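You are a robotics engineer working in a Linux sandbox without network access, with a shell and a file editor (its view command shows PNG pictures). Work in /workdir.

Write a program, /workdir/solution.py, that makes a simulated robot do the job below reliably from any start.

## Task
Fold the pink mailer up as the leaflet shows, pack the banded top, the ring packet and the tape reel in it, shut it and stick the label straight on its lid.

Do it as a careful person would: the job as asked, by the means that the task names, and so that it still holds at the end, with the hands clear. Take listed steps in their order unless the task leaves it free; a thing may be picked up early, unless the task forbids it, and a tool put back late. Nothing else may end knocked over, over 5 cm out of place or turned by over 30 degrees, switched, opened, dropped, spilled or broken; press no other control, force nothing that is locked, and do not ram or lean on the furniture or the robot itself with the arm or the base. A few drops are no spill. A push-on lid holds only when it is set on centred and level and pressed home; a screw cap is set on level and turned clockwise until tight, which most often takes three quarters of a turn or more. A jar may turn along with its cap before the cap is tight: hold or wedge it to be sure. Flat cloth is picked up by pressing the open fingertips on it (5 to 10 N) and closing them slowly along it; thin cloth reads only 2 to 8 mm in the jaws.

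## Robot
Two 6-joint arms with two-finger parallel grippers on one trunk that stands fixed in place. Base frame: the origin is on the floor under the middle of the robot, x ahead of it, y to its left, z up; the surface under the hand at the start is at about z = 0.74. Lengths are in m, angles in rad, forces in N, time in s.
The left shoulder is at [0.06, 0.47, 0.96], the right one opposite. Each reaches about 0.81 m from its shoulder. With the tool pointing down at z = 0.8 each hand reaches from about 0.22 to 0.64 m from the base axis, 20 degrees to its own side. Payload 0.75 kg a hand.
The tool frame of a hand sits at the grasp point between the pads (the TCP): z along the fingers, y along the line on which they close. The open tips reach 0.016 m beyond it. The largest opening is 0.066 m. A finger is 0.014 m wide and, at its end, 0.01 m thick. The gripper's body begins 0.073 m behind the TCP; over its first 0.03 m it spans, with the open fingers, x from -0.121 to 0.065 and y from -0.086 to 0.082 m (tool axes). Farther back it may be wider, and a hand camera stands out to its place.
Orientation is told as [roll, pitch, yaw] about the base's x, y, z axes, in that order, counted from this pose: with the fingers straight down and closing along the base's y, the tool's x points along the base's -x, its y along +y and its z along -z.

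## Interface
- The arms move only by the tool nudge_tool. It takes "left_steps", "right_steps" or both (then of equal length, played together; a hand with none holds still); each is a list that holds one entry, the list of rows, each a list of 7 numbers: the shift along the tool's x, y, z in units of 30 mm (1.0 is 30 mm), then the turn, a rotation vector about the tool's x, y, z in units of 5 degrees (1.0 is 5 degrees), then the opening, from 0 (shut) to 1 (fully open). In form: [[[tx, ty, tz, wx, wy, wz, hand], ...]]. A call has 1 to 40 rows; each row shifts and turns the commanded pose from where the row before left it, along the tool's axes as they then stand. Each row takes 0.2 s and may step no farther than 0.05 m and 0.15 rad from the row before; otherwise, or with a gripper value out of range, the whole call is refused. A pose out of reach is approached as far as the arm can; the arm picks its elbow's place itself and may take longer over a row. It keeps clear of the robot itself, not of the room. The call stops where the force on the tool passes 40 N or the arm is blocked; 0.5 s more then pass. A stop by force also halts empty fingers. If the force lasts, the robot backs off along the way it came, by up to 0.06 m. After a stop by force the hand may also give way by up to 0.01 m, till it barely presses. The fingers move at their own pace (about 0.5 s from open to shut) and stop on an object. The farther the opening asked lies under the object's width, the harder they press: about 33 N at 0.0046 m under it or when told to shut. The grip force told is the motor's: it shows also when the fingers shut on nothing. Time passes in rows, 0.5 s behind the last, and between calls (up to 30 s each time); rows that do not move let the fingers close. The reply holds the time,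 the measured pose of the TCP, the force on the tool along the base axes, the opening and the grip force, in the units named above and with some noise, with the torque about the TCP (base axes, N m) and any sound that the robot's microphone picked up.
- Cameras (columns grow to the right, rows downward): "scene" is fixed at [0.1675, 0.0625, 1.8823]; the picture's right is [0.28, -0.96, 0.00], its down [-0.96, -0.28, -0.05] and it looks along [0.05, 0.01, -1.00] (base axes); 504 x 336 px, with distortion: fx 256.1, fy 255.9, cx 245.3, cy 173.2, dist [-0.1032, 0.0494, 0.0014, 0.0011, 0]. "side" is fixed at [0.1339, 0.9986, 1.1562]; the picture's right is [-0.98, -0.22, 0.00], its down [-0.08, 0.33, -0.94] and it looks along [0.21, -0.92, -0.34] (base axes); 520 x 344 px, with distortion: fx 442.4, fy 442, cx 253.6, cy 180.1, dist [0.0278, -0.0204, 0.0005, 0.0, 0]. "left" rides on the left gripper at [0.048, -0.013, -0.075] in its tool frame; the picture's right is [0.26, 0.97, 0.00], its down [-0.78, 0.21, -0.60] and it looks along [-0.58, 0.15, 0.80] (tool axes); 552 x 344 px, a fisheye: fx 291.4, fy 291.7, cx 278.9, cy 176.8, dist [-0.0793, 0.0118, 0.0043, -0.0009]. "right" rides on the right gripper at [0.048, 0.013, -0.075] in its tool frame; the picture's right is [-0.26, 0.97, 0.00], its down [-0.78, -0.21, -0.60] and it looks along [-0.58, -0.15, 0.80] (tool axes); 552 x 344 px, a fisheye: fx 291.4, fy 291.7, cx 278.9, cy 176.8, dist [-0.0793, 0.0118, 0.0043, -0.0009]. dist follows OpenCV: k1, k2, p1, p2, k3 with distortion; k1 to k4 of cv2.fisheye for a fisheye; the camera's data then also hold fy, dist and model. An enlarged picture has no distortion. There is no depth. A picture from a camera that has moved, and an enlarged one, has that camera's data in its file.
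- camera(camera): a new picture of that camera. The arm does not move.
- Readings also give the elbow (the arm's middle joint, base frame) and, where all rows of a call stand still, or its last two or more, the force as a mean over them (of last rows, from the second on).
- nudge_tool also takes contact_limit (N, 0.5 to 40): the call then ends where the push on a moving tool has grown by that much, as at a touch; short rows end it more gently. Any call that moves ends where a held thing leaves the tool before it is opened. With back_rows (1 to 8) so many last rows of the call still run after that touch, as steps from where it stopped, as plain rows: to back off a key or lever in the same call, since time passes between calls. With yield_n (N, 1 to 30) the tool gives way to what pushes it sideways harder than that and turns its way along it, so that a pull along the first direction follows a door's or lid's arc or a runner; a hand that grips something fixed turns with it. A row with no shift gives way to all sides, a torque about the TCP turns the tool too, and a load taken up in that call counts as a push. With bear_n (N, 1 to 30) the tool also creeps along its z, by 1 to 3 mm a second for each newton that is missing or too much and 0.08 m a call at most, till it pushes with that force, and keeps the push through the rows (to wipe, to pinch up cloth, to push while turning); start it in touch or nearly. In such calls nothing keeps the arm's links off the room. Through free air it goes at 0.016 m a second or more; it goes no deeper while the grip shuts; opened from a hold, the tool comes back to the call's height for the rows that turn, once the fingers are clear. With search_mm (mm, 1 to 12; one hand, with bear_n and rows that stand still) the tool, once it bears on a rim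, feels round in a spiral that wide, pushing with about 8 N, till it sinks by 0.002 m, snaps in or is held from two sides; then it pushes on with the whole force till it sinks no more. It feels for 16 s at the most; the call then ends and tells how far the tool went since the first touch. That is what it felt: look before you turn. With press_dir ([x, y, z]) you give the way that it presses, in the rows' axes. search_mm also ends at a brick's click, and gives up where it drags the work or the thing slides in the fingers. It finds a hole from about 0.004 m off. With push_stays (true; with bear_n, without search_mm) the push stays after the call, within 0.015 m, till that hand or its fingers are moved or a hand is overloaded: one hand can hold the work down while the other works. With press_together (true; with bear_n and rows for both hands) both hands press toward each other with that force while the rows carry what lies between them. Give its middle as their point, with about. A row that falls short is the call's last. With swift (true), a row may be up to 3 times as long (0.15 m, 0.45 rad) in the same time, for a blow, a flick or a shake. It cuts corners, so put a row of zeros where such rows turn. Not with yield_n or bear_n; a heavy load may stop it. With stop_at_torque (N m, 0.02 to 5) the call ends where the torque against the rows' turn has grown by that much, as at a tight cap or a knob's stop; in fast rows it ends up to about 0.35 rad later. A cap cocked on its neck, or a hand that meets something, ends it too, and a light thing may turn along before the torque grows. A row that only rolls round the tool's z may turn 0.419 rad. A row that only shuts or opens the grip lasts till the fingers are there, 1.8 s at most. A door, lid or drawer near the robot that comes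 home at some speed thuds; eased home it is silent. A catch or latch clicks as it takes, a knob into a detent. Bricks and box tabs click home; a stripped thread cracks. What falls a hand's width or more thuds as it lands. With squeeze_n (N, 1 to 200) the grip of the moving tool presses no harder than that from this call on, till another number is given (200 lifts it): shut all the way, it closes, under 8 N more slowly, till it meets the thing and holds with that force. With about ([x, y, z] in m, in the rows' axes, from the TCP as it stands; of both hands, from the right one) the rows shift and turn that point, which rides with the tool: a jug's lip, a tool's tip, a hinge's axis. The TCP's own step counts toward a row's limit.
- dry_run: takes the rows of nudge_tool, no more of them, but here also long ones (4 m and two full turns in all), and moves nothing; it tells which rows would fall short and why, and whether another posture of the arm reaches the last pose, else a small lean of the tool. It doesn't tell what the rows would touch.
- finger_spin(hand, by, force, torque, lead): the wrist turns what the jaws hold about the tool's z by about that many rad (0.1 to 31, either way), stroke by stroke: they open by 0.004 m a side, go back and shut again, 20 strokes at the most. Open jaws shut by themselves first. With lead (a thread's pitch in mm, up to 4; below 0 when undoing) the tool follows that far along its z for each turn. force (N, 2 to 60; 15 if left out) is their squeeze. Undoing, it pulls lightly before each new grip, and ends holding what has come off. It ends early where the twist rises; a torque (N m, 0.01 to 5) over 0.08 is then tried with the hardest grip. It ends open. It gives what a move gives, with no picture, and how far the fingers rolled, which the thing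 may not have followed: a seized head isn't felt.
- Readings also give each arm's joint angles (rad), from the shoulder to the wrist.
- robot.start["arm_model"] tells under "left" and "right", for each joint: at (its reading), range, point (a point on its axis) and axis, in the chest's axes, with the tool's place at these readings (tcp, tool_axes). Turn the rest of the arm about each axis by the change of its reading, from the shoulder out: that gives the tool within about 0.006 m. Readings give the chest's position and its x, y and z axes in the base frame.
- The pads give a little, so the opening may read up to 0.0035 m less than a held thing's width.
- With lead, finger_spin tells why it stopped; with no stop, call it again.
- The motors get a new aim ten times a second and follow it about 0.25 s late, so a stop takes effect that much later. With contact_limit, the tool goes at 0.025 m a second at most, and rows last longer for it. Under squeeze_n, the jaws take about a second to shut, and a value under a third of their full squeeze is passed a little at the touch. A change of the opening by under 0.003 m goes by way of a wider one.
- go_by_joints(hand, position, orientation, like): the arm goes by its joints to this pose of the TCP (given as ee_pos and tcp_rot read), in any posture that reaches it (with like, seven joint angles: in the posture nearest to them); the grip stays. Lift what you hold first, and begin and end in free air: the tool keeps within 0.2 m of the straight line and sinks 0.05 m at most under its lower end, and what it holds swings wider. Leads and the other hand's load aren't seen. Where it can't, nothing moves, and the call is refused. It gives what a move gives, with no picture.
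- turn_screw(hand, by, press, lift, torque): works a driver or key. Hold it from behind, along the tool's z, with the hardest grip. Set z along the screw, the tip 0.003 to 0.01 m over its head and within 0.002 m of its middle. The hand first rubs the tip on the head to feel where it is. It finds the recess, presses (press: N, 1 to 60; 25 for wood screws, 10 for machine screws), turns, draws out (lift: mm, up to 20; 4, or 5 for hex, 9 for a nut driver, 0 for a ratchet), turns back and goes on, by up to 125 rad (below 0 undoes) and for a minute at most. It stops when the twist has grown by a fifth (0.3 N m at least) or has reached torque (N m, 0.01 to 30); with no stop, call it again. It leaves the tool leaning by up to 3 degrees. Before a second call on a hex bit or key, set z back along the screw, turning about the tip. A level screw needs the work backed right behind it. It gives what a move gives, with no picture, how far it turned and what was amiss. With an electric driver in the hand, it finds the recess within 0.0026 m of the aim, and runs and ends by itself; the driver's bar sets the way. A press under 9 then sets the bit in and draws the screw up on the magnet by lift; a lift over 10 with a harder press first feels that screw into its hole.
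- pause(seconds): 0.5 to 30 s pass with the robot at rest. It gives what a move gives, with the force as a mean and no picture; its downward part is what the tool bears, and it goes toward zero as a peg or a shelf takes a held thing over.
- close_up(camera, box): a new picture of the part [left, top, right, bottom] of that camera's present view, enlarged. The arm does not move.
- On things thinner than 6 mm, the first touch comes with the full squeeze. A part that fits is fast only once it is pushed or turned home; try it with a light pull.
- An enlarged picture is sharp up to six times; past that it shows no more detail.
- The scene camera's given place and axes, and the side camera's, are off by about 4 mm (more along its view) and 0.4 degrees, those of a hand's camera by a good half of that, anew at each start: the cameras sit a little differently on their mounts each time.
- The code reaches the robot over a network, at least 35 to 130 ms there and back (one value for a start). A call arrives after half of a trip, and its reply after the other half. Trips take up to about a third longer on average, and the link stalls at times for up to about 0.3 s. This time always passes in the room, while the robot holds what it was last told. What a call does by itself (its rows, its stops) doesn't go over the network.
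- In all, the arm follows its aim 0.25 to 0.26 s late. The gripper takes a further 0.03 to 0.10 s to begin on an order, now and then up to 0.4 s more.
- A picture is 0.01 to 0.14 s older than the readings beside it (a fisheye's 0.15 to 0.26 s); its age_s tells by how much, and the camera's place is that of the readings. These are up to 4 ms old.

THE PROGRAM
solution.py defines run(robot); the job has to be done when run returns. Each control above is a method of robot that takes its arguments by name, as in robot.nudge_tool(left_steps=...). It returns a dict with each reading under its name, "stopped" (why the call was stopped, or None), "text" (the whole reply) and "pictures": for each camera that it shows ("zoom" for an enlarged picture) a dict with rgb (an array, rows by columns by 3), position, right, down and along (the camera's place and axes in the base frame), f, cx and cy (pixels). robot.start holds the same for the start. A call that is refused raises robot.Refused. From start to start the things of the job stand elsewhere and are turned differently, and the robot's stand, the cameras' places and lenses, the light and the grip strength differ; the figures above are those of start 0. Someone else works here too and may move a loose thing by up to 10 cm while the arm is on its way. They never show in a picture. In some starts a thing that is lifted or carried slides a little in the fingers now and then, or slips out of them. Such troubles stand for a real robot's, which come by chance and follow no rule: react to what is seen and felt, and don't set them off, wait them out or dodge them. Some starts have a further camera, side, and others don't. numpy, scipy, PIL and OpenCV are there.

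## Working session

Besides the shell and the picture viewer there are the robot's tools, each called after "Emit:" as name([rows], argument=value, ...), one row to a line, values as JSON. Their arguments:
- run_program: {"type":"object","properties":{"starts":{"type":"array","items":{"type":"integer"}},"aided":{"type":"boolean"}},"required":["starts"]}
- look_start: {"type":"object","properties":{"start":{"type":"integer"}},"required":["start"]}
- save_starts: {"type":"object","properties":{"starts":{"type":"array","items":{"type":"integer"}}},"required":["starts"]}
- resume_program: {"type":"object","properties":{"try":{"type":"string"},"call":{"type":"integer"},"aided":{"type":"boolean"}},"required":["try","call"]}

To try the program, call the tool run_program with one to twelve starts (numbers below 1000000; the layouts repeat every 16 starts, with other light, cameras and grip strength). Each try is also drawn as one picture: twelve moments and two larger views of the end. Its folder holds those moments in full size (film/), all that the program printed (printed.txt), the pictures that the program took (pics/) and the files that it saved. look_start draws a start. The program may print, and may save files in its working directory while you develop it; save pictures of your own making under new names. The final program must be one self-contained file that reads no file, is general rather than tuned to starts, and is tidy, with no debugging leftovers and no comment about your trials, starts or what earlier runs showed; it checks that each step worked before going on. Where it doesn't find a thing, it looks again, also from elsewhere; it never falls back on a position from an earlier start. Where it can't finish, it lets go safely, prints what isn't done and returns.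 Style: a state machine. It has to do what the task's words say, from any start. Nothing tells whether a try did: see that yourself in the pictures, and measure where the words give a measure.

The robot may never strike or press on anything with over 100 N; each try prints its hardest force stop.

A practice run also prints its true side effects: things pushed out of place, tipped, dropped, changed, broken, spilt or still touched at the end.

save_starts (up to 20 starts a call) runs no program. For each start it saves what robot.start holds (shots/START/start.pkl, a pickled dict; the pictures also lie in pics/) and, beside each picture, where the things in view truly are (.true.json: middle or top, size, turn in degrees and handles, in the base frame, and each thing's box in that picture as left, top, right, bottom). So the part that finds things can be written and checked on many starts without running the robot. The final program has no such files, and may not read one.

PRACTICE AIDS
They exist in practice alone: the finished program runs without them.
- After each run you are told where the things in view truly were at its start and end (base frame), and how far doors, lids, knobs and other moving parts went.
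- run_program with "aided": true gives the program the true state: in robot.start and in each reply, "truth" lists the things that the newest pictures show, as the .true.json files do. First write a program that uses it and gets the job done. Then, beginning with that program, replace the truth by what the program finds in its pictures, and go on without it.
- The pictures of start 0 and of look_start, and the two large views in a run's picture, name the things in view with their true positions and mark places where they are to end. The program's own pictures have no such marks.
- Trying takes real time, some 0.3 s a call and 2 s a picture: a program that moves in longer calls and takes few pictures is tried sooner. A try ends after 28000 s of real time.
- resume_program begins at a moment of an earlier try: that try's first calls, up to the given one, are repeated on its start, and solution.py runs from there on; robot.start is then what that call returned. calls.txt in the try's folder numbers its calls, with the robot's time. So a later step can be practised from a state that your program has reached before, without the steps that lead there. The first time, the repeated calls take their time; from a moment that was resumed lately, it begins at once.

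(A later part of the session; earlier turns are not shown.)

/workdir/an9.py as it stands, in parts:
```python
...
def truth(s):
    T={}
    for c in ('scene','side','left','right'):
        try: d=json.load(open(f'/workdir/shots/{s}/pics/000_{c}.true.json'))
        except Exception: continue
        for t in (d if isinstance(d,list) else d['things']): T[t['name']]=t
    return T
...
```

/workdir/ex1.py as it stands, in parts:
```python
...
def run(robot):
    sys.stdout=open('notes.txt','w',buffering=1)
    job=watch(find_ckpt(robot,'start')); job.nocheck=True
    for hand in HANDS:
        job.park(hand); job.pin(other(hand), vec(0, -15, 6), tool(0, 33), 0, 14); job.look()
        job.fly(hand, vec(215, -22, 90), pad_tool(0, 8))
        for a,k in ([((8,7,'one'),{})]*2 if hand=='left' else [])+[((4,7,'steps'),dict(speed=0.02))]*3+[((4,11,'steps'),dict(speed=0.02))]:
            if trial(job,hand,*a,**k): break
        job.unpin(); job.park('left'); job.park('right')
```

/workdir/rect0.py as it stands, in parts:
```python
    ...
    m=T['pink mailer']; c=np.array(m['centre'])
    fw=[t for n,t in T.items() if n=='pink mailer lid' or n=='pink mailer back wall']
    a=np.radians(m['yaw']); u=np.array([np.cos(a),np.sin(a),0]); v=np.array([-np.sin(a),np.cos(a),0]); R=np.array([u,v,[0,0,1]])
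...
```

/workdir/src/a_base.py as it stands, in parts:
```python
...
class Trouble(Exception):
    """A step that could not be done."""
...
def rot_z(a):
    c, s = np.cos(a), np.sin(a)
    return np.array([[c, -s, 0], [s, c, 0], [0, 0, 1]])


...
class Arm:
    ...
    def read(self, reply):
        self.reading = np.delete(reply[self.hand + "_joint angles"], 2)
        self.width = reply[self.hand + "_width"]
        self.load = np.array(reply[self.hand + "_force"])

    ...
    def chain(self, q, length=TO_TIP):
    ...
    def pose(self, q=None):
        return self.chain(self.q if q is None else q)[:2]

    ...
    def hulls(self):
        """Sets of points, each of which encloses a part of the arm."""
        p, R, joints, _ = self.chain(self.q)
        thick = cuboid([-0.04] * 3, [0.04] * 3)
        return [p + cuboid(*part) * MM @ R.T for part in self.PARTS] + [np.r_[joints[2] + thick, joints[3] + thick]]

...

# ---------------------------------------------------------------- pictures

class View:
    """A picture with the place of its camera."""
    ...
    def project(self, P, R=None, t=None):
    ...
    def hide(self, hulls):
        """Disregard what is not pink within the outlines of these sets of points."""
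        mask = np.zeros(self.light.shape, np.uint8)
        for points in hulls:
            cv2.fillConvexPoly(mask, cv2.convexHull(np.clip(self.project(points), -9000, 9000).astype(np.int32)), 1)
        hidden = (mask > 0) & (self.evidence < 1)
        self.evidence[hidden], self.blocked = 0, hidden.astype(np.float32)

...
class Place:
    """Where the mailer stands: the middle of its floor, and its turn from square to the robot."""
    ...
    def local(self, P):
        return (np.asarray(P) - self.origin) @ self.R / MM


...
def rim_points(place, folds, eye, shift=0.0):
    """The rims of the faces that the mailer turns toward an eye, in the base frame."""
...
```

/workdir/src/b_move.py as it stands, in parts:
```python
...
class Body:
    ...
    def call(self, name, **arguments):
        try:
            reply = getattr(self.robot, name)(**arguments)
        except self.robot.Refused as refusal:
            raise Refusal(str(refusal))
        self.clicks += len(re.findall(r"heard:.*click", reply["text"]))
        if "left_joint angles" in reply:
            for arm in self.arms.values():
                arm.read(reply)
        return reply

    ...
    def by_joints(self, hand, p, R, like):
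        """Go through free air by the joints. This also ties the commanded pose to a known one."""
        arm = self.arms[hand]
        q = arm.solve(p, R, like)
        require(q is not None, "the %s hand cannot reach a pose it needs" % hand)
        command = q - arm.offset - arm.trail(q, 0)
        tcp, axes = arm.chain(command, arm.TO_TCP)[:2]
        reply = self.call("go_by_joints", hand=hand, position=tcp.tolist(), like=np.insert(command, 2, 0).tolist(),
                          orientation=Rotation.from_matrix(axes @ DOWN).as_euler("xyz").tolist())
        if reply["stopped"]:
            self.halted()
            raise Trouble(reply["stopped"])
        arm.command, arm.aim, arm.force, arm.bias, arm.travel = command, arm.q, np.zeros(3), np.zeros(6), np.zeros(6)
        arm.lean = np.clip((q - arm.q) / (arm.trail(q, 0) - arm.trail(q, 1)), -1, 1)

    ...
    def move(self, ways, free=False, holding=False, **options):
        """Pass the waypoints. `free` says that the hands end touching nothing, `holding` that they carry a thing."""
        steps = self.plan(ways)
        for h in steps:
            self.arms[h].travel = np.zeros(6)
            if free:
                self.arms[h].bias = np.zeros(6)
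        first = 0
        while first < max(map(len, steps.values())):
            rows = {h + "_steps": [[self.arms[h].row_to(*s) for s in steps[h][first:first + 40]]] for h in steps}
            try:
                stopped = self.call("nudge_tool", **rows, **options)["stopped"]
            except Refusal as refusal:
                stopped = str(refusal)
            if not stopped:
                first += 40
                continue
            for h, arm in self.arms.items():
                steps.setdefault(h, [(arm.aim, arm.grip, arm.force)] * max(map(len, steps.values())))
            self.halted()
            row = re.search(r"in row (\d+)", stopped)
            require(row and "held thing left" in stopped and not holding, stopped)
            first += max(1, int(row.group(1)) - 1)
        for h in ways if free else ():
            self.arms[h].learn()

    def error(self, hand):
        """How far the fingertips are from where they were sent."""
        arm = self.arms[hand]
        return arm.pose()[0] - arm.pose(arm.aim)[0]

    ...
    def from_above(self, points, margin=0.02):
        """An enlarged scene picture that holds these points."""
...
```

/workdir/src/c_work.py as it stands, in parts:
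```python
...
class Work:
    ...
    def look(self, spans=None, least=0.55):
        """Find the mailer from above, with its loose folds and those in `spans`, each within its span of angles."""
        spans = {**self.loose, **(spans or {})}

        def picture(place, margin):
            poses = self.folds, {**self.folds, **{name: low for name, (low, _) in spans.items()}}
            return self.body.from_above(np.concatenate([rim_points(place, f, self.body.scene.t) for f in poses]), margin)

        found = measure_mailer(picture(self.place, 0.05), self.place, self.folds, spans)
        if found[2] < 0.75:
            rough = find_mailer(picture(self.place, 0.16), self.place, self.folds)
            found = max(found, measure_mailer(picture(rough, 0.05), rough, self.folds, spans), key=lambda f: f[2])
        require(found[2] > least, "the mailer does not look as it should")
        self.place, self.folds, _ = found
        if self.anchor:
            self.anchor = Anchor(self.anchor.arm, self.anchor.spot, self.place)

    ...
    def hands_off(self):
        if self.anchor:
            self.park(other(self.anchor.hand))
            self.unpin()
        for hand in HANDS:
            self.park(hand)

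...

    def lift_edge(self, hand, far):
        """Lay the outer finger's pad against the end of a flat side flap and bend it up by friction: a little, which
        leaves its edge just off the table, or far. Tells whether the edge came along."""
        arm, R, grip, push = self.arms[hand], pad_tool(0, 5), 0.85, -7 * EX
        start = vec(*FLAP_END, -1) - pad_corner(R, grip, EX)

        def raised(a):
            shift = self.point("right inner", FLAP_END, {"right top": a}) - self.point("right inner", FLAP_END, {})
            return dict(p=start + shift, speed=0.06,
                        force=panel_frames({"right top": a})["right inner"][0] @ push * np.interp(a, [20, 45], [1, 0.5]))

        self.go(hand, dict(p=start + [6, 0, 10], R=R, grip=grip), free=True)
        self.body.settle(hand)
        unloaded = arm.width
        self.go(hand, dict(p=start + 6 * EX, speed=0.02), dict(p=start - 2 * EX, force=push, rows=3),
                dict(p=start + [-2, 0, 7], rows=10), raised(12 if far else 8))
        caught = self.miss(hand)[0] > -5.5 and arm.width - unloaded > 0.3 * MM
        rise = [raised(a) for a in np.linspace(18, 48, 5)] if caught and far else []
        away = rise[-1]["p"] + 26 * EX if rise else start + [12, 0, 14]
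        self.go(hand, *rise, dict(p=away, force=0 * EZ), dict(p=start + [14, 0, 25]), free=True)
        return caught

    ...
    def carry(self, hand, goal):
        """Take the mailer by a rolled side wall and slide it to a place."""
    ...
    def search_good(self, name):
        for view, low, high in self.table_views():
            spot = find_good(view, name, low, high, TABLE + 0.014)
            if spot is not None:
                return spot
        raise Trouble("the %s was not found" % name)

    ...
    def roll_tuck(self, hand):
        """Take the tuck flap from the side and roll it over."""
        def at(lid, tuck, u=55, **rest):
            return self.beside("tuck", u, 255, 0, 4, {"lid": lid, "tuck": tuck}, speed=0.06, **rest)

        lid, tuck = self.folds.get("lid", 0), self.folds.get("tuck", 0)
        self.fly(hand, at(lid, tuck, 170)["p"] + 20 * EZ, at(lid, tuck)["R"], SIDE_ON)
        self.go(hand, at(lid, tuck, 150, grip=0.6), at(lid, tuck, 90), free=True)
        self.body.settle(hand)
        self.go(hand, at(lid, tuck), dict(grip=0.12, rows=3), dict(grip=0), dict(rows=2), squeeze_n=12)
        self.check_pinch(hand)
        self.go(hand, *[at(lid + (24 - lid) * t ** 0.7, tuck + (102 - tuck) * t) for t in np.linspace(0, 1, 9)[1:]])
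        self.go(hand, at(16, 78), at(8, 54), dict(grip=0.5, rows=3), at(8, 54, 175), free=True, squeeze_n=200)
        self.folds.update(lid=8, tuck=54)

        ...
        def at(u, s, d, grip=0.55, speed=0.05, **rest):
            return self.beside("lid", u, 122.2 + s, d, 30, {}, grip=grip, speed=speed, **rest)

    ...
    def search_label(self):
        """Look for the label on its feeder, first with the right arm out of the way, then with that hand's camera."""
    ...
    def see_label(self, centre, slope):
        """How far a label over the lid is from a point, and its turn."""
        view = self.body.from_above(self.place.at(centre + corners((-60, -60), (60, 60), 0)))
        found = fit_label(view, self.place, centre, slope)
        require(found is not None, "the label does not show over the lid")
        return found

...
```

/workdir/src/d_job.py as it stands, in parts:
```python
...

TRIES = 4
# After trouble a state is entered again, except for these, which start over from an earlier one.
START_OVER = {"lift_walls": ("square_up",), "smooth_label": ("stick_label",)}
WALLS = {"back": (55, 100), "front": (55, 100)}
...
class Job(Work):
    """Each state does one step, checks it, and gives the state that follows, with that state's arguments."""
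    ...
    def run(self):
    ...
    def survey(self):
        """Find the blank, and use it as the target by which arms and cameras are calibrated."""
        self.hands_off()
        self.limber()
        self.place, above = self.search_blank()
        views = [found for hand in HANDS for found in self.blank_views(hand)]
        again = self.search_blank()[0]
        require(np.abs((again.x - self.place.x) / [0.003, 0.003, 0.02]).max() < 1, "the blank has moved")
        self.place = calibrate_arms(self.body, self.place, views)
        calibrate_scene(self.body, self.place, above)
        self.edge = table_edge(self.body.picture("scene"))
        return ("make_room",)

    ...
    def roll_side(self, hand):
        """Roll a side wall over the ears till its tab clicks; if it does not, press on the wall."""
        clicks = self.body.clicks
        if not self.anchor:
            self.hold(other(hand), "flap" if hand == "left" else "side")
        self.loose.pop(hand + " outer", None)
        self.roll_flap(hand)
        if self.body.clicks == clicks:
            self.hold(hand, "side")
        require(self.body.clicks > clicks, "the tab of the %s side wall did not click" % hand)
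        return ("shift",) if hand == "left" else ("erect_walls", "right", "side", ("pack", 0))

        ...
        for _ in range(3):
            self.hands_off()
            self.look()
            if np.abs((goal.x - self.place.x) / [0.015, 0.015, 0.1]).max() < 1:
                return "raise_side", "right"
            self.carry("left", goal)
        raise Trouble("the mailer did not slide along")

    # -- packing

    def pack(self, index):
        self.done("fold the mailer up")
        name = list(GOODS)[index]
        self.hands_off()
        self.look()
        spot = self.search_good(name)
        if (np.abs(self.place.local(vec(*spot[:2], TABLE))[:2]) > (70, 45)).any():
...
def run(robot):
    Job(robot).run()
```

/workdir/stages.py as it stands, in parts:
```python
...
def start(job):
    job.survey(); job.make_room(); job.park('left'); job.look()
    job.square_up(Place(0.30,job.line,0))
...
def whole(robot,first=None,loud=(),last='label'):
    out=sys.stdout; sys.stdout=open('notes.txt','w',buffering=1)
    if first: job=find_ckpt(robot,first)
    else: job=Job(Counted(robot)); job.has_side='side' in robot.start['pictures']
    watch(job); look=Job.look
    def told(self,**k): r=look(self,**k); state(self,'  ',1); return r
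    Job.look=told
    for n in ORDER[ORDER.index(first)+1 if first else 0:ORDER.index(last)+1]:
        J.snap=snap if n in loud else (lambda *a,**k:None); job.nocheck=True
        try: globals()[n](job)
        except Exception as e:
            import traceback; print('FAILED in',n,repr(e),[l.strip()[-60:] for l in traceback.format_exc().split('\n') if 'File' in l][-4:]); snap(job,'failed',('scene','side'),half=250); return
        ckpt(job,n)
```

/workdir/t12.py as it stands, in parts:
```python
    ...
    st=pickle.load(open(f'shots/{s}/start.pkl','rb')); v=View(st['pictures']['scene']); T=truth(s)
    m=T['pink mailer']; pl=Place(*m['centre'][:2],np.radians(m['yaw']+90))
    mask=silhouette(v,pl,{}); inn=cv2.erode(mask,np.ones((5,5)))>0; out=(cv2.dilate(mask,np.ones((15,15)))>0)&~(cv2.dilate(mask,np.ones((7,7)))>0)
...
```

```bash
cd /workdir; cat > dev.py <<'EOF'
# development harness: loads src/*.py into one module and hooks notes, traces, checkpoints and snapshots in from outside
import sys,types,glob,pickle,os,json,traceback,time
def load():
    m=types.ModuleType('job'); sys.modules['job']=m
    for f in sorted(glob.glob('/workdir/src/*.py')): exec(compile(open(f).read(),f,'exec'),m.__dict__)
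    return m
J=load(); globals().update({k:v for k,v in J.__dict__.items() if not k.startswith('__') and k!='run'})
np.set_printoptions(precision=3,suppress=True,linewidth=200)
G=types.SimpleNamespace(job=None,sn=0,snaps=(),stop=None,has_side=True,notes=None,side=None)
def note(*a): print(*a,file=G.notes or sys.stdout)
def short(n): return n.replace('pink mailer ','').replace(' wall top',' top').replace(' wall','').replace('tuck flap','tuck').replace('lid wing','wing')
def abbr(n): return {'lid':'Lid','tuck':'Tk'}.get(n) or ''.join(w[0] for w in n.split()).upper()
def true_folds(T): return {short(n):t['now'] for n,t in T.items() if 'now' in t}
def ints(x): return '('+','.join(str(int(round(v))) for v in x)+')'
def truth_text(job,since=1):
    r=job.body.robot; T=r.truth
    s=' '.join('%s%d'%(abbr(short(n)),round(t['now'])) for n,t in sorted(T.items()) if t['n']>r.n-since and 'now' in t and abs(t['now'])>2.5)
    m=T.get('pink mailer')
    if m and m['n']>r.n-since and job.place is not None: s+=' | box%s y%.1f t%s'%(ints(job.place.local(m['centre'])),m['yaw']+90-np.degrees(job.place.x[2]),m['tilt'])
    return s
def hands_text(job):
    if job.place is None: return ''
    return ' '.join('%s%s e%s F%s w%.0f'%(h[0].upper(),ints(job.place.local(a.pose()[0])),ints(job.body.error(h)@job.place.R/MM),ints(a.load@job.place.R),a.width/MM) for h,a in job.arms.items() if a.pose()[0][2]<1.0)
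def caller():
    return '<'.join([f.name for f in traceback.extract_stack() if f.filename.endswith(('c_work.py','d_job.py')) and f.name not in('go','fly','run','enter','<genexpr>','<listcomp>')][::-1][:2])
class Counted:
    def __init__(s,robot,n=0): s._r=robot; s.n=n; s.start=robot.start; s.Refused=robot.Refused; s.truth={}; s.last=robot.start
    def __getattr__(s,k):
        f=getattr(s._r,k)
        def g(**a):
            s.n+=1
            try: r=f(**a)
            except s.Refused as e: note('  [%d] REFUSED'%s.n,k,str(e)[:150]); raise
            for t in r.get('truth',[]):
                o=s.truth.get(t['name']); s.truth[t['name']]=dict(t,n=s.n)
                if o and 'mailer' not in t['name'] and np.linalg.norm(np.subtract(o['centre'],t['centre']))>0.012 and not G.job.carried and not any(w in caller() for w in('pick','peel','lay_')): note('  [%d] MOVED'%s.n,t['name'],o['centre'],o['n'],t['centre'],t['yaw'],t['tilt'])
            for l in r['text'].split('\n'):
                if 'heard' in l or 'fell short' in l or 'falls short' in l: note('  [%d] %s %s'%(s.n,caller(),l[:160]))
            if r['stopped']: note('  [%d] STOP'%s.n,caller(),r['stopped'][:160])
            if 'left_joint angles' in r: s.last=r
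            return r
        return g
def after(cls,name,fn):
    old=getattr(cls,name)
    def new(*a,**k):
        r=old(*a,**k); fn(r,*a,**k); return r
    setattr(cls,name,new)
def trace(r,body,name,**a):
    job=G.job; n=body.robot.n
    if name in('nudge_tool','go_by_joints','pause'):
        other_things=' '.join('%s%s y%d t%d'%(k.split()[-1],ints(job.place.local(t['centre'])),round(t['yaw']),round(t['tilt'])) for k,t in body.robot.truth.items() if t['n']==n and k in(*GOODS,'label') and job.place is not None and any(w in caller() for w in('pick','lay_','peel','dab','aside')))
        with open('trace.txt','a') as o: o.write('%d t%.0f %s%s: %s | %s %s\n'%(n,r['time_s'],'>'*(name=='go_by_joints'),caller(),hands_text(job),truth_text(job),other_things))
        if name=='nudge_tool' and any(w==caller().split('<')[0] for w in G.snaps): snap(job,caller().split('<')[0])
def snap(job,tag,cams=('side',),centre=(0,20,70),half=150):
    b=job.body; G.sn+=1
    if job.place is None: return
    for c in [c for c in cams if c!='side' or G.has_side] or ['scene']:
        if c=='side':
            if G.side is None: G.side=b.picture('side')
            v=G.side; P=job.place.at(centre); q=v.project(P); h=half*MM*v.data['f']/np.linalg.norm(P-v.t)
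            v=b.picture('side',[max(0,q[0]-1.5*h),max(0,q[1]-h),min(519,q[0]+1.5*h),min(343,q[1]+h)])
        elif c=='scene': v=b.from_above(job.place.at(np.array(centre)+np.array([[1,1,0],[-1,1,0],[1,-1,0],[-1,-1,0]])*half*0.8))
        else: v=b.picture(c)
        cv2.imwrite(f's{b.robot.n:03d}_{tag}_{c}.png',v.rgb[:,:,::-1])
def dump(tag,view,*rest):
    job=G.job; r=job.body.robot
    pickle.dump((dict(view.data,rgb=view.rgb),view.R,view.t,view.camera,[h for hand,a in job.arms.items() if hand!=view.camera for h in a.hulls()],{k:t for k,t in r.truth.items()},r.n,*rest),open(f'v{r.n:03d}_{tag}.pkl','wb'))
def undump(f):
    d,R,t,cam,hulls,T,n,*rest=pickle.load(open(f,'rb')); v=View(d); v.R,v.t,v.camera=R,t,cam; v.hide(hulls); return (v,T,n,*rest)
def measured(r,view,place,folds,spans):
    job=G.job; tf=true_folds(job.body.robot.truth); dump('look' if view.camera=='scene' else 'aside',view,place.x,folds,spans)
    note('  [%d] %s'%(job.body.robot.n,'look' if view.camera=='scene' else 'ASIDE'),ints((r[0].x-place.x)*[1000,1000,57.3]),'%.2f'%r[2],' '.join('%s%d'%(abbr(k),round(r[1].get(k,-99))) for k in spans),'||',truth_text(types.SimpleNamespace(body=job.body,place=r[0])))
def hook():
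    after(Body,'call',trace); after(J,'measure_mailer',measured)
    after(J,'fit_label',lambda r,view,place,centre,slope:(dump('label',view,place.x,centre,slope),note('  label fit',None if r is None else r*[1,1,57.3])))
    after(J,'find_good',lambda r,view,name,*a,**k:note('  find',name,view.camera,r,G.job.body.robot.truth.get(name,{}).get('centre')) if r is None or view.camera!='scene' else None)
    after(J,'calibrate_arms',lambda r,body,place,views:note('  calibrated',len(views),r.x))
    after(Work,'lift_edge',lambda r,s,hand,far:note('  edge',hand,far,r) if not r else None)
    after(Job,'make_room',lambda r,s:note('  edge %.3f feeder %.3f line %.3f'%(s.edge,s.feeder,s.line)))
    after(Body,'picture',lambda r,b,cam,box=None:dump('in',r,G.job.place.x,G.job.folds) if caller().startswith('lay_in') else None)
    enter=Job.enter
    def entered(job,*state):
        r=job.body.robot; job.body.robot=None
        pickle.dump((r.n,r.last['time_s'],r.last['left_joint angles']+r.last['right_joint angles'],state,job),open('ck%03d_%s.pkl'%(r.n,state[0]),'wb')); job.body.robot=r
        note('== [%d] t%.0f'%(r.n,r.last['time_s']),*[s for s in state if not isinstance(s,tuple)])
        if G.stop and G.stop(state): return None
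        try: return enter(job,*state)
        except Exception as e:
            note('  [%d] TROUBLE'%r.n,repr(e)[:200],caller_of(e)); note('     ',hands_text(job),'|',truth_text(job,3)); snap(job,'trouble',('scene','side'),half=230)
            if not isinstance(e,Trouble): note(traceback.format_exc()[-600:])
            raise
    Job.enter=entered
def caller_of(e): return '<'.join(['%s:%d'%(f.name,f.lineno) for f in traceback.extract_tb(e.__traceback__) if f.filename.endswith(('c_work.py','d_job.py')) and f.name not in('go','fly','enter')][::-1][:3])
def restore(robot):
    for f in sorted(glob.glob('/workdir/runs/*/ck[0-9]*.pkl'),key=os.path.getmtime,reverse=True)[:3000]:
        if os.path.dirname(f)==os.getcwd(): continue
        try: n,t,q,state,job=pickle.load(open(f,'rb'))
        except Exception: continue
        if abs(t-robot.start['time_s'])<5 and np.abs(np.array(q)-(robot.start['left_joint angles']+robot.start['right_joint angles'])).max()<0.03 and (G.match is None or G.match in f):
            job.body.robot=Counted(robot,n); note('restored',f); return job,state
    raise Exception('no checkpoint at %s'%robot.start['time_s'])
def begin(robot,snaps=(),stop=None,match=None):
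    G.notes=open('notes.txt','w',buffering=1); G.snaps,G.stop,G.match=snaps,stop,match; hook()
    if robot.start['time_s']>1:
        job,state=restore(robot); G.has_side=getattr(job,'has_side',True)
    else:
        job,state=Job(Counted(robot)),None; job.has_side=G.has_side='side' in robot.start['pictures']
    G.job=job; return job,state
def whole(robot,first=None,**k):
    job,state=begin(robot,**k)
    if first or state: Job.survey=lambda self:first or state
    job.run(); snap(job,'end',('scene','side'),centre=(0,0,70),half=110); note('END undone:',job.undone,'t%.0f'%job.body.robot.last['time_s'],truth_text(job,2))
    T=job.body.robot.truth
    if 'label' in T and 'pink mailer lid' in T:
        a=np.radians(T['pink mailer']['yaw']); note('    label-lid',ints(rot_z(a).T@(np.array(T['label']['centre'])-T['pink mailer lid']['centre'])*1000),'yaw %.1f'%(T['label']['yaw']-np.degrees(a)),'tilt',T['label']['tilt'],T['label'].get('foot_top_z'))
def overlay(v,place,folds,scale=1):
    im=cv2.resize(v.rgb[:,:,::-1].copy(),None,fx=scale,fy=scale,interpolation=cv2.INTER_CUBIC)
    for q in v.project(rim_points(place,folds,v.t)):
        if abs(q).max()<3000: cv2.circle(im,tuple(np.round((q+0.5)*scale-0.5).astype(int).tolist()),1 if scale>1 else 0,(0,255,0),-1)
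    return im
EOF
cat > rehearse.py <<'EOF'
# offline rehearsal: the arms follow their aims exactly, all checks pass; tells of reach and joint limits
from dev import *
import types
def rehearse(edge,line,feeder,label_x):
    st=pickle.load(open('shots/0/start.pkl','rb'))
    class Refused(Exception): pass
    job=Job(types.SimpleNamespace(start=st,Refused=Refused)); b=job.body; seen=set()
    def call(name,**a):
        b.clicks+=1
        if name=='go_by_joints': b.arms[a['hand']].reading=np.delete(a['like'],2)
        for h,arm in b.arms.items():
            if h+'_steps' in a or a.get('hand')==h:
                if name=='nudge_tool': arm.reading=arm.aim-arm.offset
                arm.width=max(arm.grip*0.066+np.linalg.norm(arm.force)*0.0002,0.002); q=arm.q
                m=np.minimum(q-arm.LOW,arm.HIGH-q); d=np.linalg.norm(arm.chain(q)[2][3]-arm.shoulder)
                if (m.min()<0.1 or d>0.585 or abs(q[4])<0.15) and (caller(),h) not in seen: seen.add((caller(),h)); print('   ',caller(),h,np.round(q,2),'reach %.3f'%d)
        return dict(stopped=None,text='')
    b.call=call; b.picture=lambda *a:None; b.from_above=lambda *a:None
    for a in b.arms.values(): a.learn=lambda:None
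    job.look=lambda *a,**k:None
    J.measure_mailer=lambda v,p,f,s:(p,f,1)
    job.edge,job.line,job.feeder=edge,line,feeder; job.place=Place(0.36,0.02,0.3)
    job.search_label=lambda:Place(label_x,feeder-0.059,0); J.find_label=lambda *a:job.search_label(); job.see_label=lambda *a:np.zeros(3)
    job.search_good=lambda n:vec(0.4,0.4,0); job.check_held=lambda n:None; J.find_good=lambda *a:vec(0.4,0.4,0); J.on_board=lambda *a:True
    state=('square_up',)
    while state:
        try: state=job.enter(*state)
        except Trouble as e: print('TROUBLE',state,e,caller_of(e)); return
    print('ok',edge,line,feeder)
for a in ((0.18,-0.05,-0.33,0.275),(0.25,-0.05,-0.33,0.375),(0.25,0.07,-0.215,0.375),(0.18,0.07,-0.215,0.275),(0.2,0.0,-0.378,0.325)): rehearse(*a)
EOF
python rehearse.py
```

```text
    dab<smooth_label left [ 0.96  1.01  0.69  0.05  1.38 -0.62] reach 0.588
ok 0.18 -0.05 -0.33
    dab<smooth_label left [ 0.96  1.01  0.69  0.05  1.38 -0.62] reach 0.588
ok 0.25 -0.05 -0.33
    enter_fork<tip_blank right [ 0.58  1.16  0.89 -1.88 -0.86  2.77] reach 0.570
    tuck_in<shut right [ 0.66  1.17  0.9   1.18  1.15 -1.92] reach 0.569
ok 0.25 0.07 -0.215
    tuck_in<shut right [ 0.66  1.17  0.9   1.18  1.15 -1.92] reach 0.569
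ok 0.18 0.07 -0.215
    dab<smooth_label left [ 0.96  1.01  0.69  0.05  1.38 -0.62] reach 0.588
ok 0.2 0.0 -0.378
```

```bash
cd /workdir; python - <<'EOF'
s=open('src/d_job.py').read()
a=s.index('        return ("shift",) if hand == "left"'); b=s.index('    # -- packing')
s=s[:a]+'''        if hand == "left":
            return "shift", max(STATION_Y, self.feeder + 0.315), ("raise_side", "right")
        return "shift", STATION_Y, ("erect_walls", "right", "side", ("pack", 0))

    def shift(self, y, then):
        """Bring the mailer to where the hands have room beside it."""
        goal = Place(STATION_X, y, 0)
        for _ in range(3):
            self.hands_off()
            self.look()
            if np.abs((goal.x - self.place.x) / [0.015, 0.018, 0.1]).max() < 1:
                return then
            self.carry("left", goal)
        raise Trouble("the mailer did not slide along")

'''+s[b:]
s=s.replace('TRIES = 4\n','TRIES = 4\nSTATION_X, STATION_Y = 0.355, 0.03\n')
open('src/d_job.py','w').write(s)
EOF
python rehearse.py; cat > solution.py <<'EOF'
import sys; sys.path.insert(0,'/workdir')
from dev import whole
def run(robot): whole(robot)
EOF
```

```text
ok 0.18 -0.05 -0.33
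ok 0.25 -0.05 -0.33
    enter_fork<tip_blank right [ 0.58  1.16  0.89 -1.88 -0.86  2.77] reach 0.570
ok 0.25 0.07 -0.215
ok 0.18 0.07 -0.215
ok 0.2 0.0 -0.378
```

Emit:
run_program(starts=[17,22,25,26], aided=true)

```text
start 17: the program ran to its end; ended at 465 s after 235 calls; force stops 0; side effects: none; picture: runs/094_start17/film.png
truly, at the start (base frame, m): pink mailer middle [0.307, 0.043, 0.741], turned -75.0 degrees; banded top middle [0.451, 0.558, 0.748], turned 163.0 degrees; pink mailer inside top [0.311, 0.044, 0.743], turned -75.0 degrees; ring packet middle [0.35, 0.44, 0.757], turned -98.0 degrees; tape reel middle [0.263, 0.293, 0.75], turned 0.0 degrees; label middle [0.329, -0.308, 0.815], turned -92.0 degrees; pink mailer front wall middle [0.225, 0.021, 0.741], turned to -0.0 degrees (shut 90.0, open 0.0); pink mailer left front ear middle [0.2, 0.12, 0.741], turned to -0.0 degrees (shut 90.0, open 0.0); pink mailer back wall middle [0.39, 0.065, 0.741], turned to -0.0 degrees (shut 90.0, open 0.0); pink mailer left outer wall middle [0.277, 0.159, 0.742], turned to 0.0 degrees (shut 90.0, open 0.0); pink mailer right front ear middle [0.251, -0.076, 0.741], turned to -0.0 degrees (shut 90.0, open 0.0); pink mailer right outer wall middle [0.337, -0.073, 0.741], turned to -0.0 degrees (shut 90.0, open 0.0); pink mailer left back ear middle [0.362, 0.163, 0.741], turned to 0.0 degrees (shut 90.0, open 0.0); pink mailer left wall top middle [0.266, 0.198, 0.742], turned to -0.0 degrees (shut 90.0, open 0.0); pink mailer right back ear middle [0.414, -0.034, 0.741], turned to 0.0 degrees (shut 90.0, open 0.0); pink mailer right wall top middle [0.347, -0.112, 0.741], turned to 0.0 degrees (shut 90.0, open 0.0)
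truly, at the end (base frame, m): pink mailer middle [0.44, 0.028, 0.742], turned -82.0 degrees; banded top middle [0.451, 0.558, 0.748], turned 163.0 degrees; pink mailer inside top [0.444, 0.029, 0.743], turned -82.0 degrees; ring packet middle [0.35, 0.44, 0.757], turned -98.0 degrees; tape reel middle [0.293, 0.392, 0.757], turned 4.0 degrees; label middle [0.329, -0.308, 0.815], turned -92.0 degrees; label feeder middle [0.369, -0.309, 0.777], turned -92.0 degrees; small green board middle [0.355, 0.42, 0.744], turned -90.0 degrees; skirt on a hanger middle [0.548, -0.675, 1.092], turned -178.0 degrees; pink mailer left inner wall middle [0.414, 0.223, 0.755], turned to 9.6 degrees (shut 90.0, open 0.0); pink mailer left lid wing middle [0.496, 0.136, 0.859], turned to 0.6 degrees (shut 90.0, open 0.0); pink mailer left wall top middle [0.418, 0.187, 0.742], turned to 10.5 degrees (shut 90.0, open 0.0); pink mailer left front ear middle [0.373, 0.122, 0.776], turned to -0.9 degrees (shut 90.0, open 0.0); pink mailer left outer wall middle [0.424, 0.147, 0.741], turned to -0.0 degrees (shut 90.0, open 0.0); pink mailer left back ear middle [0.482, 0.136, 0.776], turned to -1.1 degrees (shut 90.0, open 0.0); blouse on a hanger middle [0.544, -0.753, 1.118], turned 178.0 degrees
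truly, parts that move: pink mailer front wall turns from 90 (shut) to 0 (open) degrees: -0 at the start, -0 to 140.3 on the way, 83.4 at the end; pink mailer left front ear turns from 90 (shut) to 0 (open) degrees: -0 at the start, -7.7 to 1.4 on the way, -0.9 at the end; pink mailer back wall turns from 90 (shut) to 0 (open) degrees: -0 at the start, -0.6 to 84.1 on the way, 79.4 at the end; pink mailer left outer wall turns from 90 (shut) to 0 (open) degrees: 0 at the start, -0.2 to 13.5 on the way, -0 at the end; pink mailer right front ear turns from 90 (shut) to 0 (open) degrees: -0 at the start, -7.7 to 0.9 on the way, -1 at the end; pink mailer right outer wall turns from 90 (shut) to 0 (open) degrees: -0 at the start, -0.4 to 0.6 on the way, -0 at the end; pink mailer left back ear turns from 90 (shut) to 0 (open) degrees: 0 at the start, -14.7 to 0.1 on the way, -1.1 at the end; pink mailer left wall top turns from 90 (shut) to 0 (open) degrees: -0 at the start, -0 to 31.6 on the way, 10.5 at the end
Stopped: a hand cannot follow its path. Not done: fold the mailer up; pack the banded top; pack the ring packet; pack the tape reel; shut the lid; stick the label on.

start 22: the program ran to its end; ended at 932 s after 460 calls; force stops 2, the hardest at 40 N; side effects: none; picture: runs/094_start22/film.png
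truly, at the start (base frame, m): pink mailer middle [0.382, -0.034, 0.741], turned -126.0 degrees; banded top middle [0.478, 0.328, 0.757], turned -102.0 degrees; pink mailer inside top [0.386, -0.036, 0.743], turned -126.0 degrees; ring packet middle [0.412, 0.368, 0.757], turned -114.0 degrees; tape reel middle [0.332, 0.345, 0.757], turned -106.0 degrees; label middle [0.324, -0.375, 0.815], turned -90.0 degrees; small green board middle [0.411, 0.348, 0.744], turned -106.0 degrees; pink mailer right front ear middle [0.255, -0.066, 0.741], turned to -0.0 degrees (shut 90.0, open 0.0); pink mailer right outer wall middle [0.312, -0.131, 0.741], turned to -0.0 degrees (shut 90.0, open 0.0); pink mailer front wall middle [0.313, 0.016, 0.741], turned to -0.0 degrees (shut 90.0, open 0.0); pink mailer left front ear middle [0.374, 0.098, 0.741], turned to -0.0 degrees (shut 90.0, open 0.0); pink mailer right wall top middle [0.288, -0.163, 0.741], turned to 0.0 degrees (shut 90.0, open 0.0); pink mailer left inner wall middle [0.499, 0.127, 0.741], turned to 0.0 degrees (shut 90.0, open 0.0); pink mailer right inner wall middle [0.265, -0.194, 0.741], turned to 0.0 degrees (shut 90.0, open 0.0); pink mailer left wall top middle [0.476, 0.095, 0.741], turned to 0.0 degrees (shut 90.0, open 0.0); pink mailer right back ear middle [0.39, -0.165, 0.741], turned to 0.0 degrees (shut 90.0, open 0.0)
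truly, at the end (base frame, m): pink mailer middle [0.349, 0.026, 0.741], turned -91.0 degrees; banded top middle [0.366, 0.028, 0.751], turned -89.0 degrees; pink mailer inside top [0.353, 0.026, 0.743], turned -91.0 degrees; ring packet middle [0.363, 0.025, 0.768], turned -179.0 degrees; tape reel middle [0.357, 0.027, 0.784], turned -151.0 degrees; label middle [0.324, -0.375, 0.815], turned -90.0 degrees; label feeder middle [0.365, -0.375, 0.777], turned -90.0 degrees; small green board middle [0.411, 0.348, 0.744], turned -106.0 degrees; pink mailer left lid wing middle [0.41, 0.124, 0.86], turned to -2.1 degrees (shut 90.0, open 0.0); pink mailer left wall top middle [0.35, 0.106, 0.815], turned to 89.0 degrees (shut 90.0, open 0.0); pink mailer left front ear middle [0.318, 0.106, 0.779], turned to 89.4 degrees (shut 90.0, open 0.0); pink mailer left outer wall middle [0.35, 0.109, 0.778], turned to 89.5 degrees (shut 90.0, open 0.0); pink mailer left inner wall middle [0.35, 0.102, 0.779], turned to 90.4 degrees (shut 90.0, open 0.0); pink mailer tuck flap middle [0.385, 0.025, 0.93], turned to 52.4 degrees (shut 90.0, open 0.0); pink mailer left back ear middle [0.381, 0.105, 0.779], turned to 89.4 degrees (shut 90.0, open 0.0); pink mailer right lid wing middle [0.381, -0.043, 0.861], turned to 98.9 degrees (shut 90.0, open 0.0)
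truly, parts that move: pink mailer right front ear turns from 90 (shut) to 0 (open) degrees: -0 at the start, -3.2 to 158.3 on the way, 89.4 at the end; pink mailer right outer wall turns from 90 (shut) to 0 (open) degrees: -0 at the start, -0.5 to 89.9 on the way, 89.6 at the end; pink mailer front wall turns from 90 (shut) to 0 (open) degrees: -0 at the start, -0 to 137.2 on the way, 82.3 at the end; pink mailer left front ear turns from 90 (shut) to 0 (open) degrees: -0 at the start, -3.1 to 158.3 on the way, 89.4 at the end; pink mailer right wall top turns from 90 (shut) to 0 (open) degrees: 0 at the start, 0 to 88.9 on the way, 79.1 at the end; pink mailer left inner wall turns from 90 (shut) to 0 (open) degrees: 0 at the start, 0 to 110.3 on the way, 90.4 at the end; pink mailer right inner wall turns from 90 (shut) to 0 (open) degrees: 0 at the start, -1.5 to 110.7 on the way, 99.4 at the end; pink mailer left wall top turns from 90 (shut) to 0 (open) degrees: 0 at the start, 0 to 89 on the way, 89 at the end
Stopped: the right wing of the lid is not folded. Not done: shut the lid; stick the label on.

start 25: the program ran to its end; ended at 835 s after 413 calls; force stops 1, the hardest at 40 N; side effects: none; picture: runs/094_start25/film.png
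truly, at the start (base frame, m): pink mailer middle [0.355, 0.087, 0.741], turned -82.0 degrees; banded top middle [0.426, 0.525, 0.754], turned 14.0 degrees; pink mailer inside top [0.359, 0.087, 0.743], turned -82.0 degrees; ring packet middle [0.505, 0.423, 0.757], turned -113.0 degrees; tape reel middle [0.426, 0.397, 0.757], turned -105.0 degrees; label middle [0.374, -0.325, 0.815], turned -90.0 degrees; pink mailer right front ear middle [0.285, -0.026, 0.741], turned to -0.0 degrees (shut 90.0, open 0.0); pink mailer front wall middle [0.27, 0.075, 0.741], turned to -0.0 degrees (shut 90.0, open 0.0); pink mailer right outer wall middle [0.371, -0.032, 0.741], turned to -0.0 degrees (shut 90.0, open 0.0); pink mailer right wall top middle [0.377, -0.072, 0.741], turned to 0.0 degrees (shut 90.0, open 0.0); pink mailer right inner wall middle [0.382, -0.11, 0.741], turned to 0.0 degrees (shut 90.0, open 0.0); pink mailer right back ear middle [0.452, -0.003, 0.741], turned to 0.0 degrees (shut 90.0, open 0.0); pink mailer left front ear middle [0.258, 0.176, 0.741], turned to -0.0 degrees (shut 90.0, open 0.0); pink mailer left inner wall middle [0.327, 0.283, 0.741], turned to 0.0 degrees (shut 90.0, open 0.0); pink mailer back wall middle [0.439, 0.098, 0.741], turned to -0.0 degrees (shut 90.0, open 0.0); pink mailer left wall top middle [0.333, 0.245, 0.741], turned to 0.0 degrees (shut 90.0, open 0.0)
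truly, at the end (base frame, m): pink mailer middle [0.424, 0.025, 0.741], turned -75.0 degrees; banded top middle [0.426, 0.525, 0.754], turned 14.0 degrees; pink mailer inside top [0.428, 0.026, 0.743], turned -75.0 degrees; ring packet middle [0.505, 0.423, 0.757], turned -113.0 degrees; tape reel middle [0.426, 0.397, 0.757], turned -105.0 degrees; label middle [0.374, -0.325, 0.815], turned -89.0 degrees; label feeder middle [0.414, -0.325, 0.777], turned -89.0 degrees; small green board middle [0.505, 0.402, 0.744], turned -105.0 degrees; pink mailer left lid wing middle [0.463, 0.137, 0.859], turned to 1.2 degrees (shut 90.0, open 0.0); pink mailer left wall top middle [0.403, 0.102, 0.815], turned to 81.2 degrees (shut 90.0, open 0.0); pink mailer left outer wall middle [0.402, 0.105, 0.778], turned to 89.6 degrees (shut 90.0, open 0.0); pink mailer left front ear middle [0.372, 0.094, 0.779], turned to 89.4 degrees (shut 90.0, open 0.0); pink mailer left inner wall middle [0.404, 0.098, 0.78], turned to 98.2 degrees (shut 90.0, open 0.0); pink mailer left back ear middle [0.435, 0.111, 0.779], turned to 89.4 degrees (shut 90.0, open 0.0); pink mailer right inner wall middle [0.476, -0.167, 0.742], turned to -0.0 degrees (shut 90.0, open 0.0); skirt on a hanger middle [0.598, -0.725, 1.092], turned -178.0 degrees
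truly, parts that move: pink mailer right front ear turns from 90 (shut) to 0 (open) degrees: -0 at the start, -10.3 to 157.9 on the way, 87.9 at the end; pink mailer front wall turns from 90 (shut) to 0 (open) degrees: -0 at the start, -0 to 141.6 on the way, 83.3 at the end; pink mailer right outer wall turns from 90 (shut) to 0 (open) degrees: -0 at the start, -0.8 to 6.6 on the way, -0 at the end; pink mailer right wall top turns from 90 (shut) to 0 (open) degrees: 0 at the start, 0 to 2.2 on the way, 1.2 at the end; pink mailer right inner wall turns from 90 (shut) to 0 (open) degrees: 0 at the start, 0 to 0.9 on the way, -0 at the end; pink mailer right back ear turns from 90 (shut) to 0 (open) degrees: 0 at the start, -13.7 to 149.1 on the way, 82.4 at the end; pink mailer left front ear turns from 90 (shut) to 0 (open) degrees: -0 at the start, -10.3 to 157.1 on the way, 89.4 at the end; pink mailer left inner wall turns from 90 (shut) to 0 (open) degrees: 0 at the start, -0.1 to 111.1 on the way, 98.2 at the end
Stopped: the tab of the left side wall did not click. Not done: fold the mailer up; pack the banded top; pack the ring packet; pack the tape reel; shut the lid; stick the label on.

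start 26: the program ran to its end; ended at 1014 s after 504 calls; force stops 0; side effects: none; picture: runs/094_start26/film.png
truly, at the start (base frame, m): pink mailer middle [0.326, 0.057, 0.741], turned -69.0 degrees; banded top middle [0.422, 0.396, 0.757], turned -81.0 degrees; pink mailer inside top [0.33, 0.059, 0.743], turned -69.0 degrees; ring packet middle [0.268, 0.511, 0.748], turned -83.0 degrees; tape reel middle [0.279, 0.359, 0.757], turned -85.0 degrees; label middle [0.275, -0.325, 0.815], turned -90.0 degrees; pink mailer front wall middle [0.247, 0.027, 0.741], turned to -0.0 degrees (shut 90.0, open 0.0); pink mailer right front ear middle [0.284, -0.068, 0.741], turned to -0.0 degrees (shut 90.0, open 0.0); pink mailer right outer wall middle [0.369, -0.055, 0.741], turned to -0.0 degrees (shut 90.0, open 0.0); pink mailer left front ear middle [0.211, 0.122, 0.741], turned to -0.0 degrees (shut 90.0, open 0.0); pink mailer back wall middle [0.406, 0.088, 0.741], turned to -0.0 degrees (shut 90.0, open 0.0); pink mailer right wall top middle [0.384, -0.092, 0.741], turned to 0.0 degrees (shut 90.0, open 0.0); pink mailer right back ear middle [0.441, -0.007, 0.741], turned to 0.0 degrees (shut 90.0, open 0.0); pink mailer left outer wall middle [0.283, 0.169, 0.741], turned to -0.0 degrees (shut 90.0, open 0.0); pink mailer right inner wall middle [0.398, -0.128, 0.741], turned to 0.0 degrees (shut 90.0, open 0.0); pink mailer left back ear middle [0.368, 0.182, 0.741], turned to 0.0 degrees (shut 90.0, open 0.0)
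truly, at the end (base frame, m): pink mailer middle [0.361, 0.037, 0.741], turned -85.0 degrees; banded top middle [0.376, 0.038, 0.751], turned -85.0 degrees; ring packet middle [0.37, 0.036, 0.768], turned -175.0 degrees; tape reel middle [0.367, 0.036, 0.784], turned -111.0 degrees; label middle [0.366, 0.014, 0.814], turned -85.0 degrees; label feeder middle [0.315, -0.325, 0.777], turned -90.0 degrees; small green board middle [0.352, 0.39, 0.744], turned -85.0 degrees; skirt on a hanger middle [0.498, -0.725, 1.092], turned -178.0 degrees; pink mailer left wall top middle [0.354, 0.117, 0.815], turned to 86.2 degrees (shut 90.0, open 0.0); pink mailer left outer wall middle [0.354, 0.12, 0.778], turned to 89.6 degrees (shut 90.0, open 0.0); pink mailer left front ear middle [0.322, 0.114, 0.779], turned to 89.6 degrees (shut 90.0, open 0.0); pink mailer left lid wing middle [0.359, 0.108, 0.786], turned to 92.4 degrees (shut 90.0, open 0.0); pink mailer left back ear middle [0.382, 0.119, 0.776], turned to 89.4 degrees (shut 90.0, open 0.0); pink mailer right wall top middle [0.367, -0.043, 0.815], turned to 85.6 degrees (shut 90.0, open 0.0); blouse on a hanger middle [0.494, -0.802, 1.118], turned 178.0 degrees
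truly, parts that move: pink mailer front wall turns from 90 (shut) to 0 (open) degrees: -0 at the start, -0 to 136.5 on the way, 81.8 at the end; pink mailer right front ear turns from 90 (shut) to 0 (open) degrees: -0 at the start, -2.4 to 158.5 on the way, 89.4 at the end; pink mailer right outer wall turns from 90 (shut) to 0 (open) degrees: -0 at the start, -0.8 to 90.7 on the way, 89.6 at the end; pink mailer left front ear turns from 90 (shut) to 0 (open) degrees: -0 at the start, -2.5 to 154.7 on the way, 89.6 at the end; pink mailer back wall turns from 90 (shut) to 0 (open) degrees: -0 at the start, -0.6 to 92.9 on the way, 90.1 at the end; pink mailer right wall top turns from 90 (shut) to 0 (open) degrees: 0 at the start, 0 to 85.6 on the way, 85.6 at the end; pink mailer right back ear turns from 90 (shut) to 0 (open) degrees: 0 at the start, -14.5 to 144.2 on the way, 89.4 at the end; pink mailer left outer wall turns from 90 (shut) to 0 (open) degrees: -0 at the start, -1.7 to 90.7 on the way, 89.6 at the end
```

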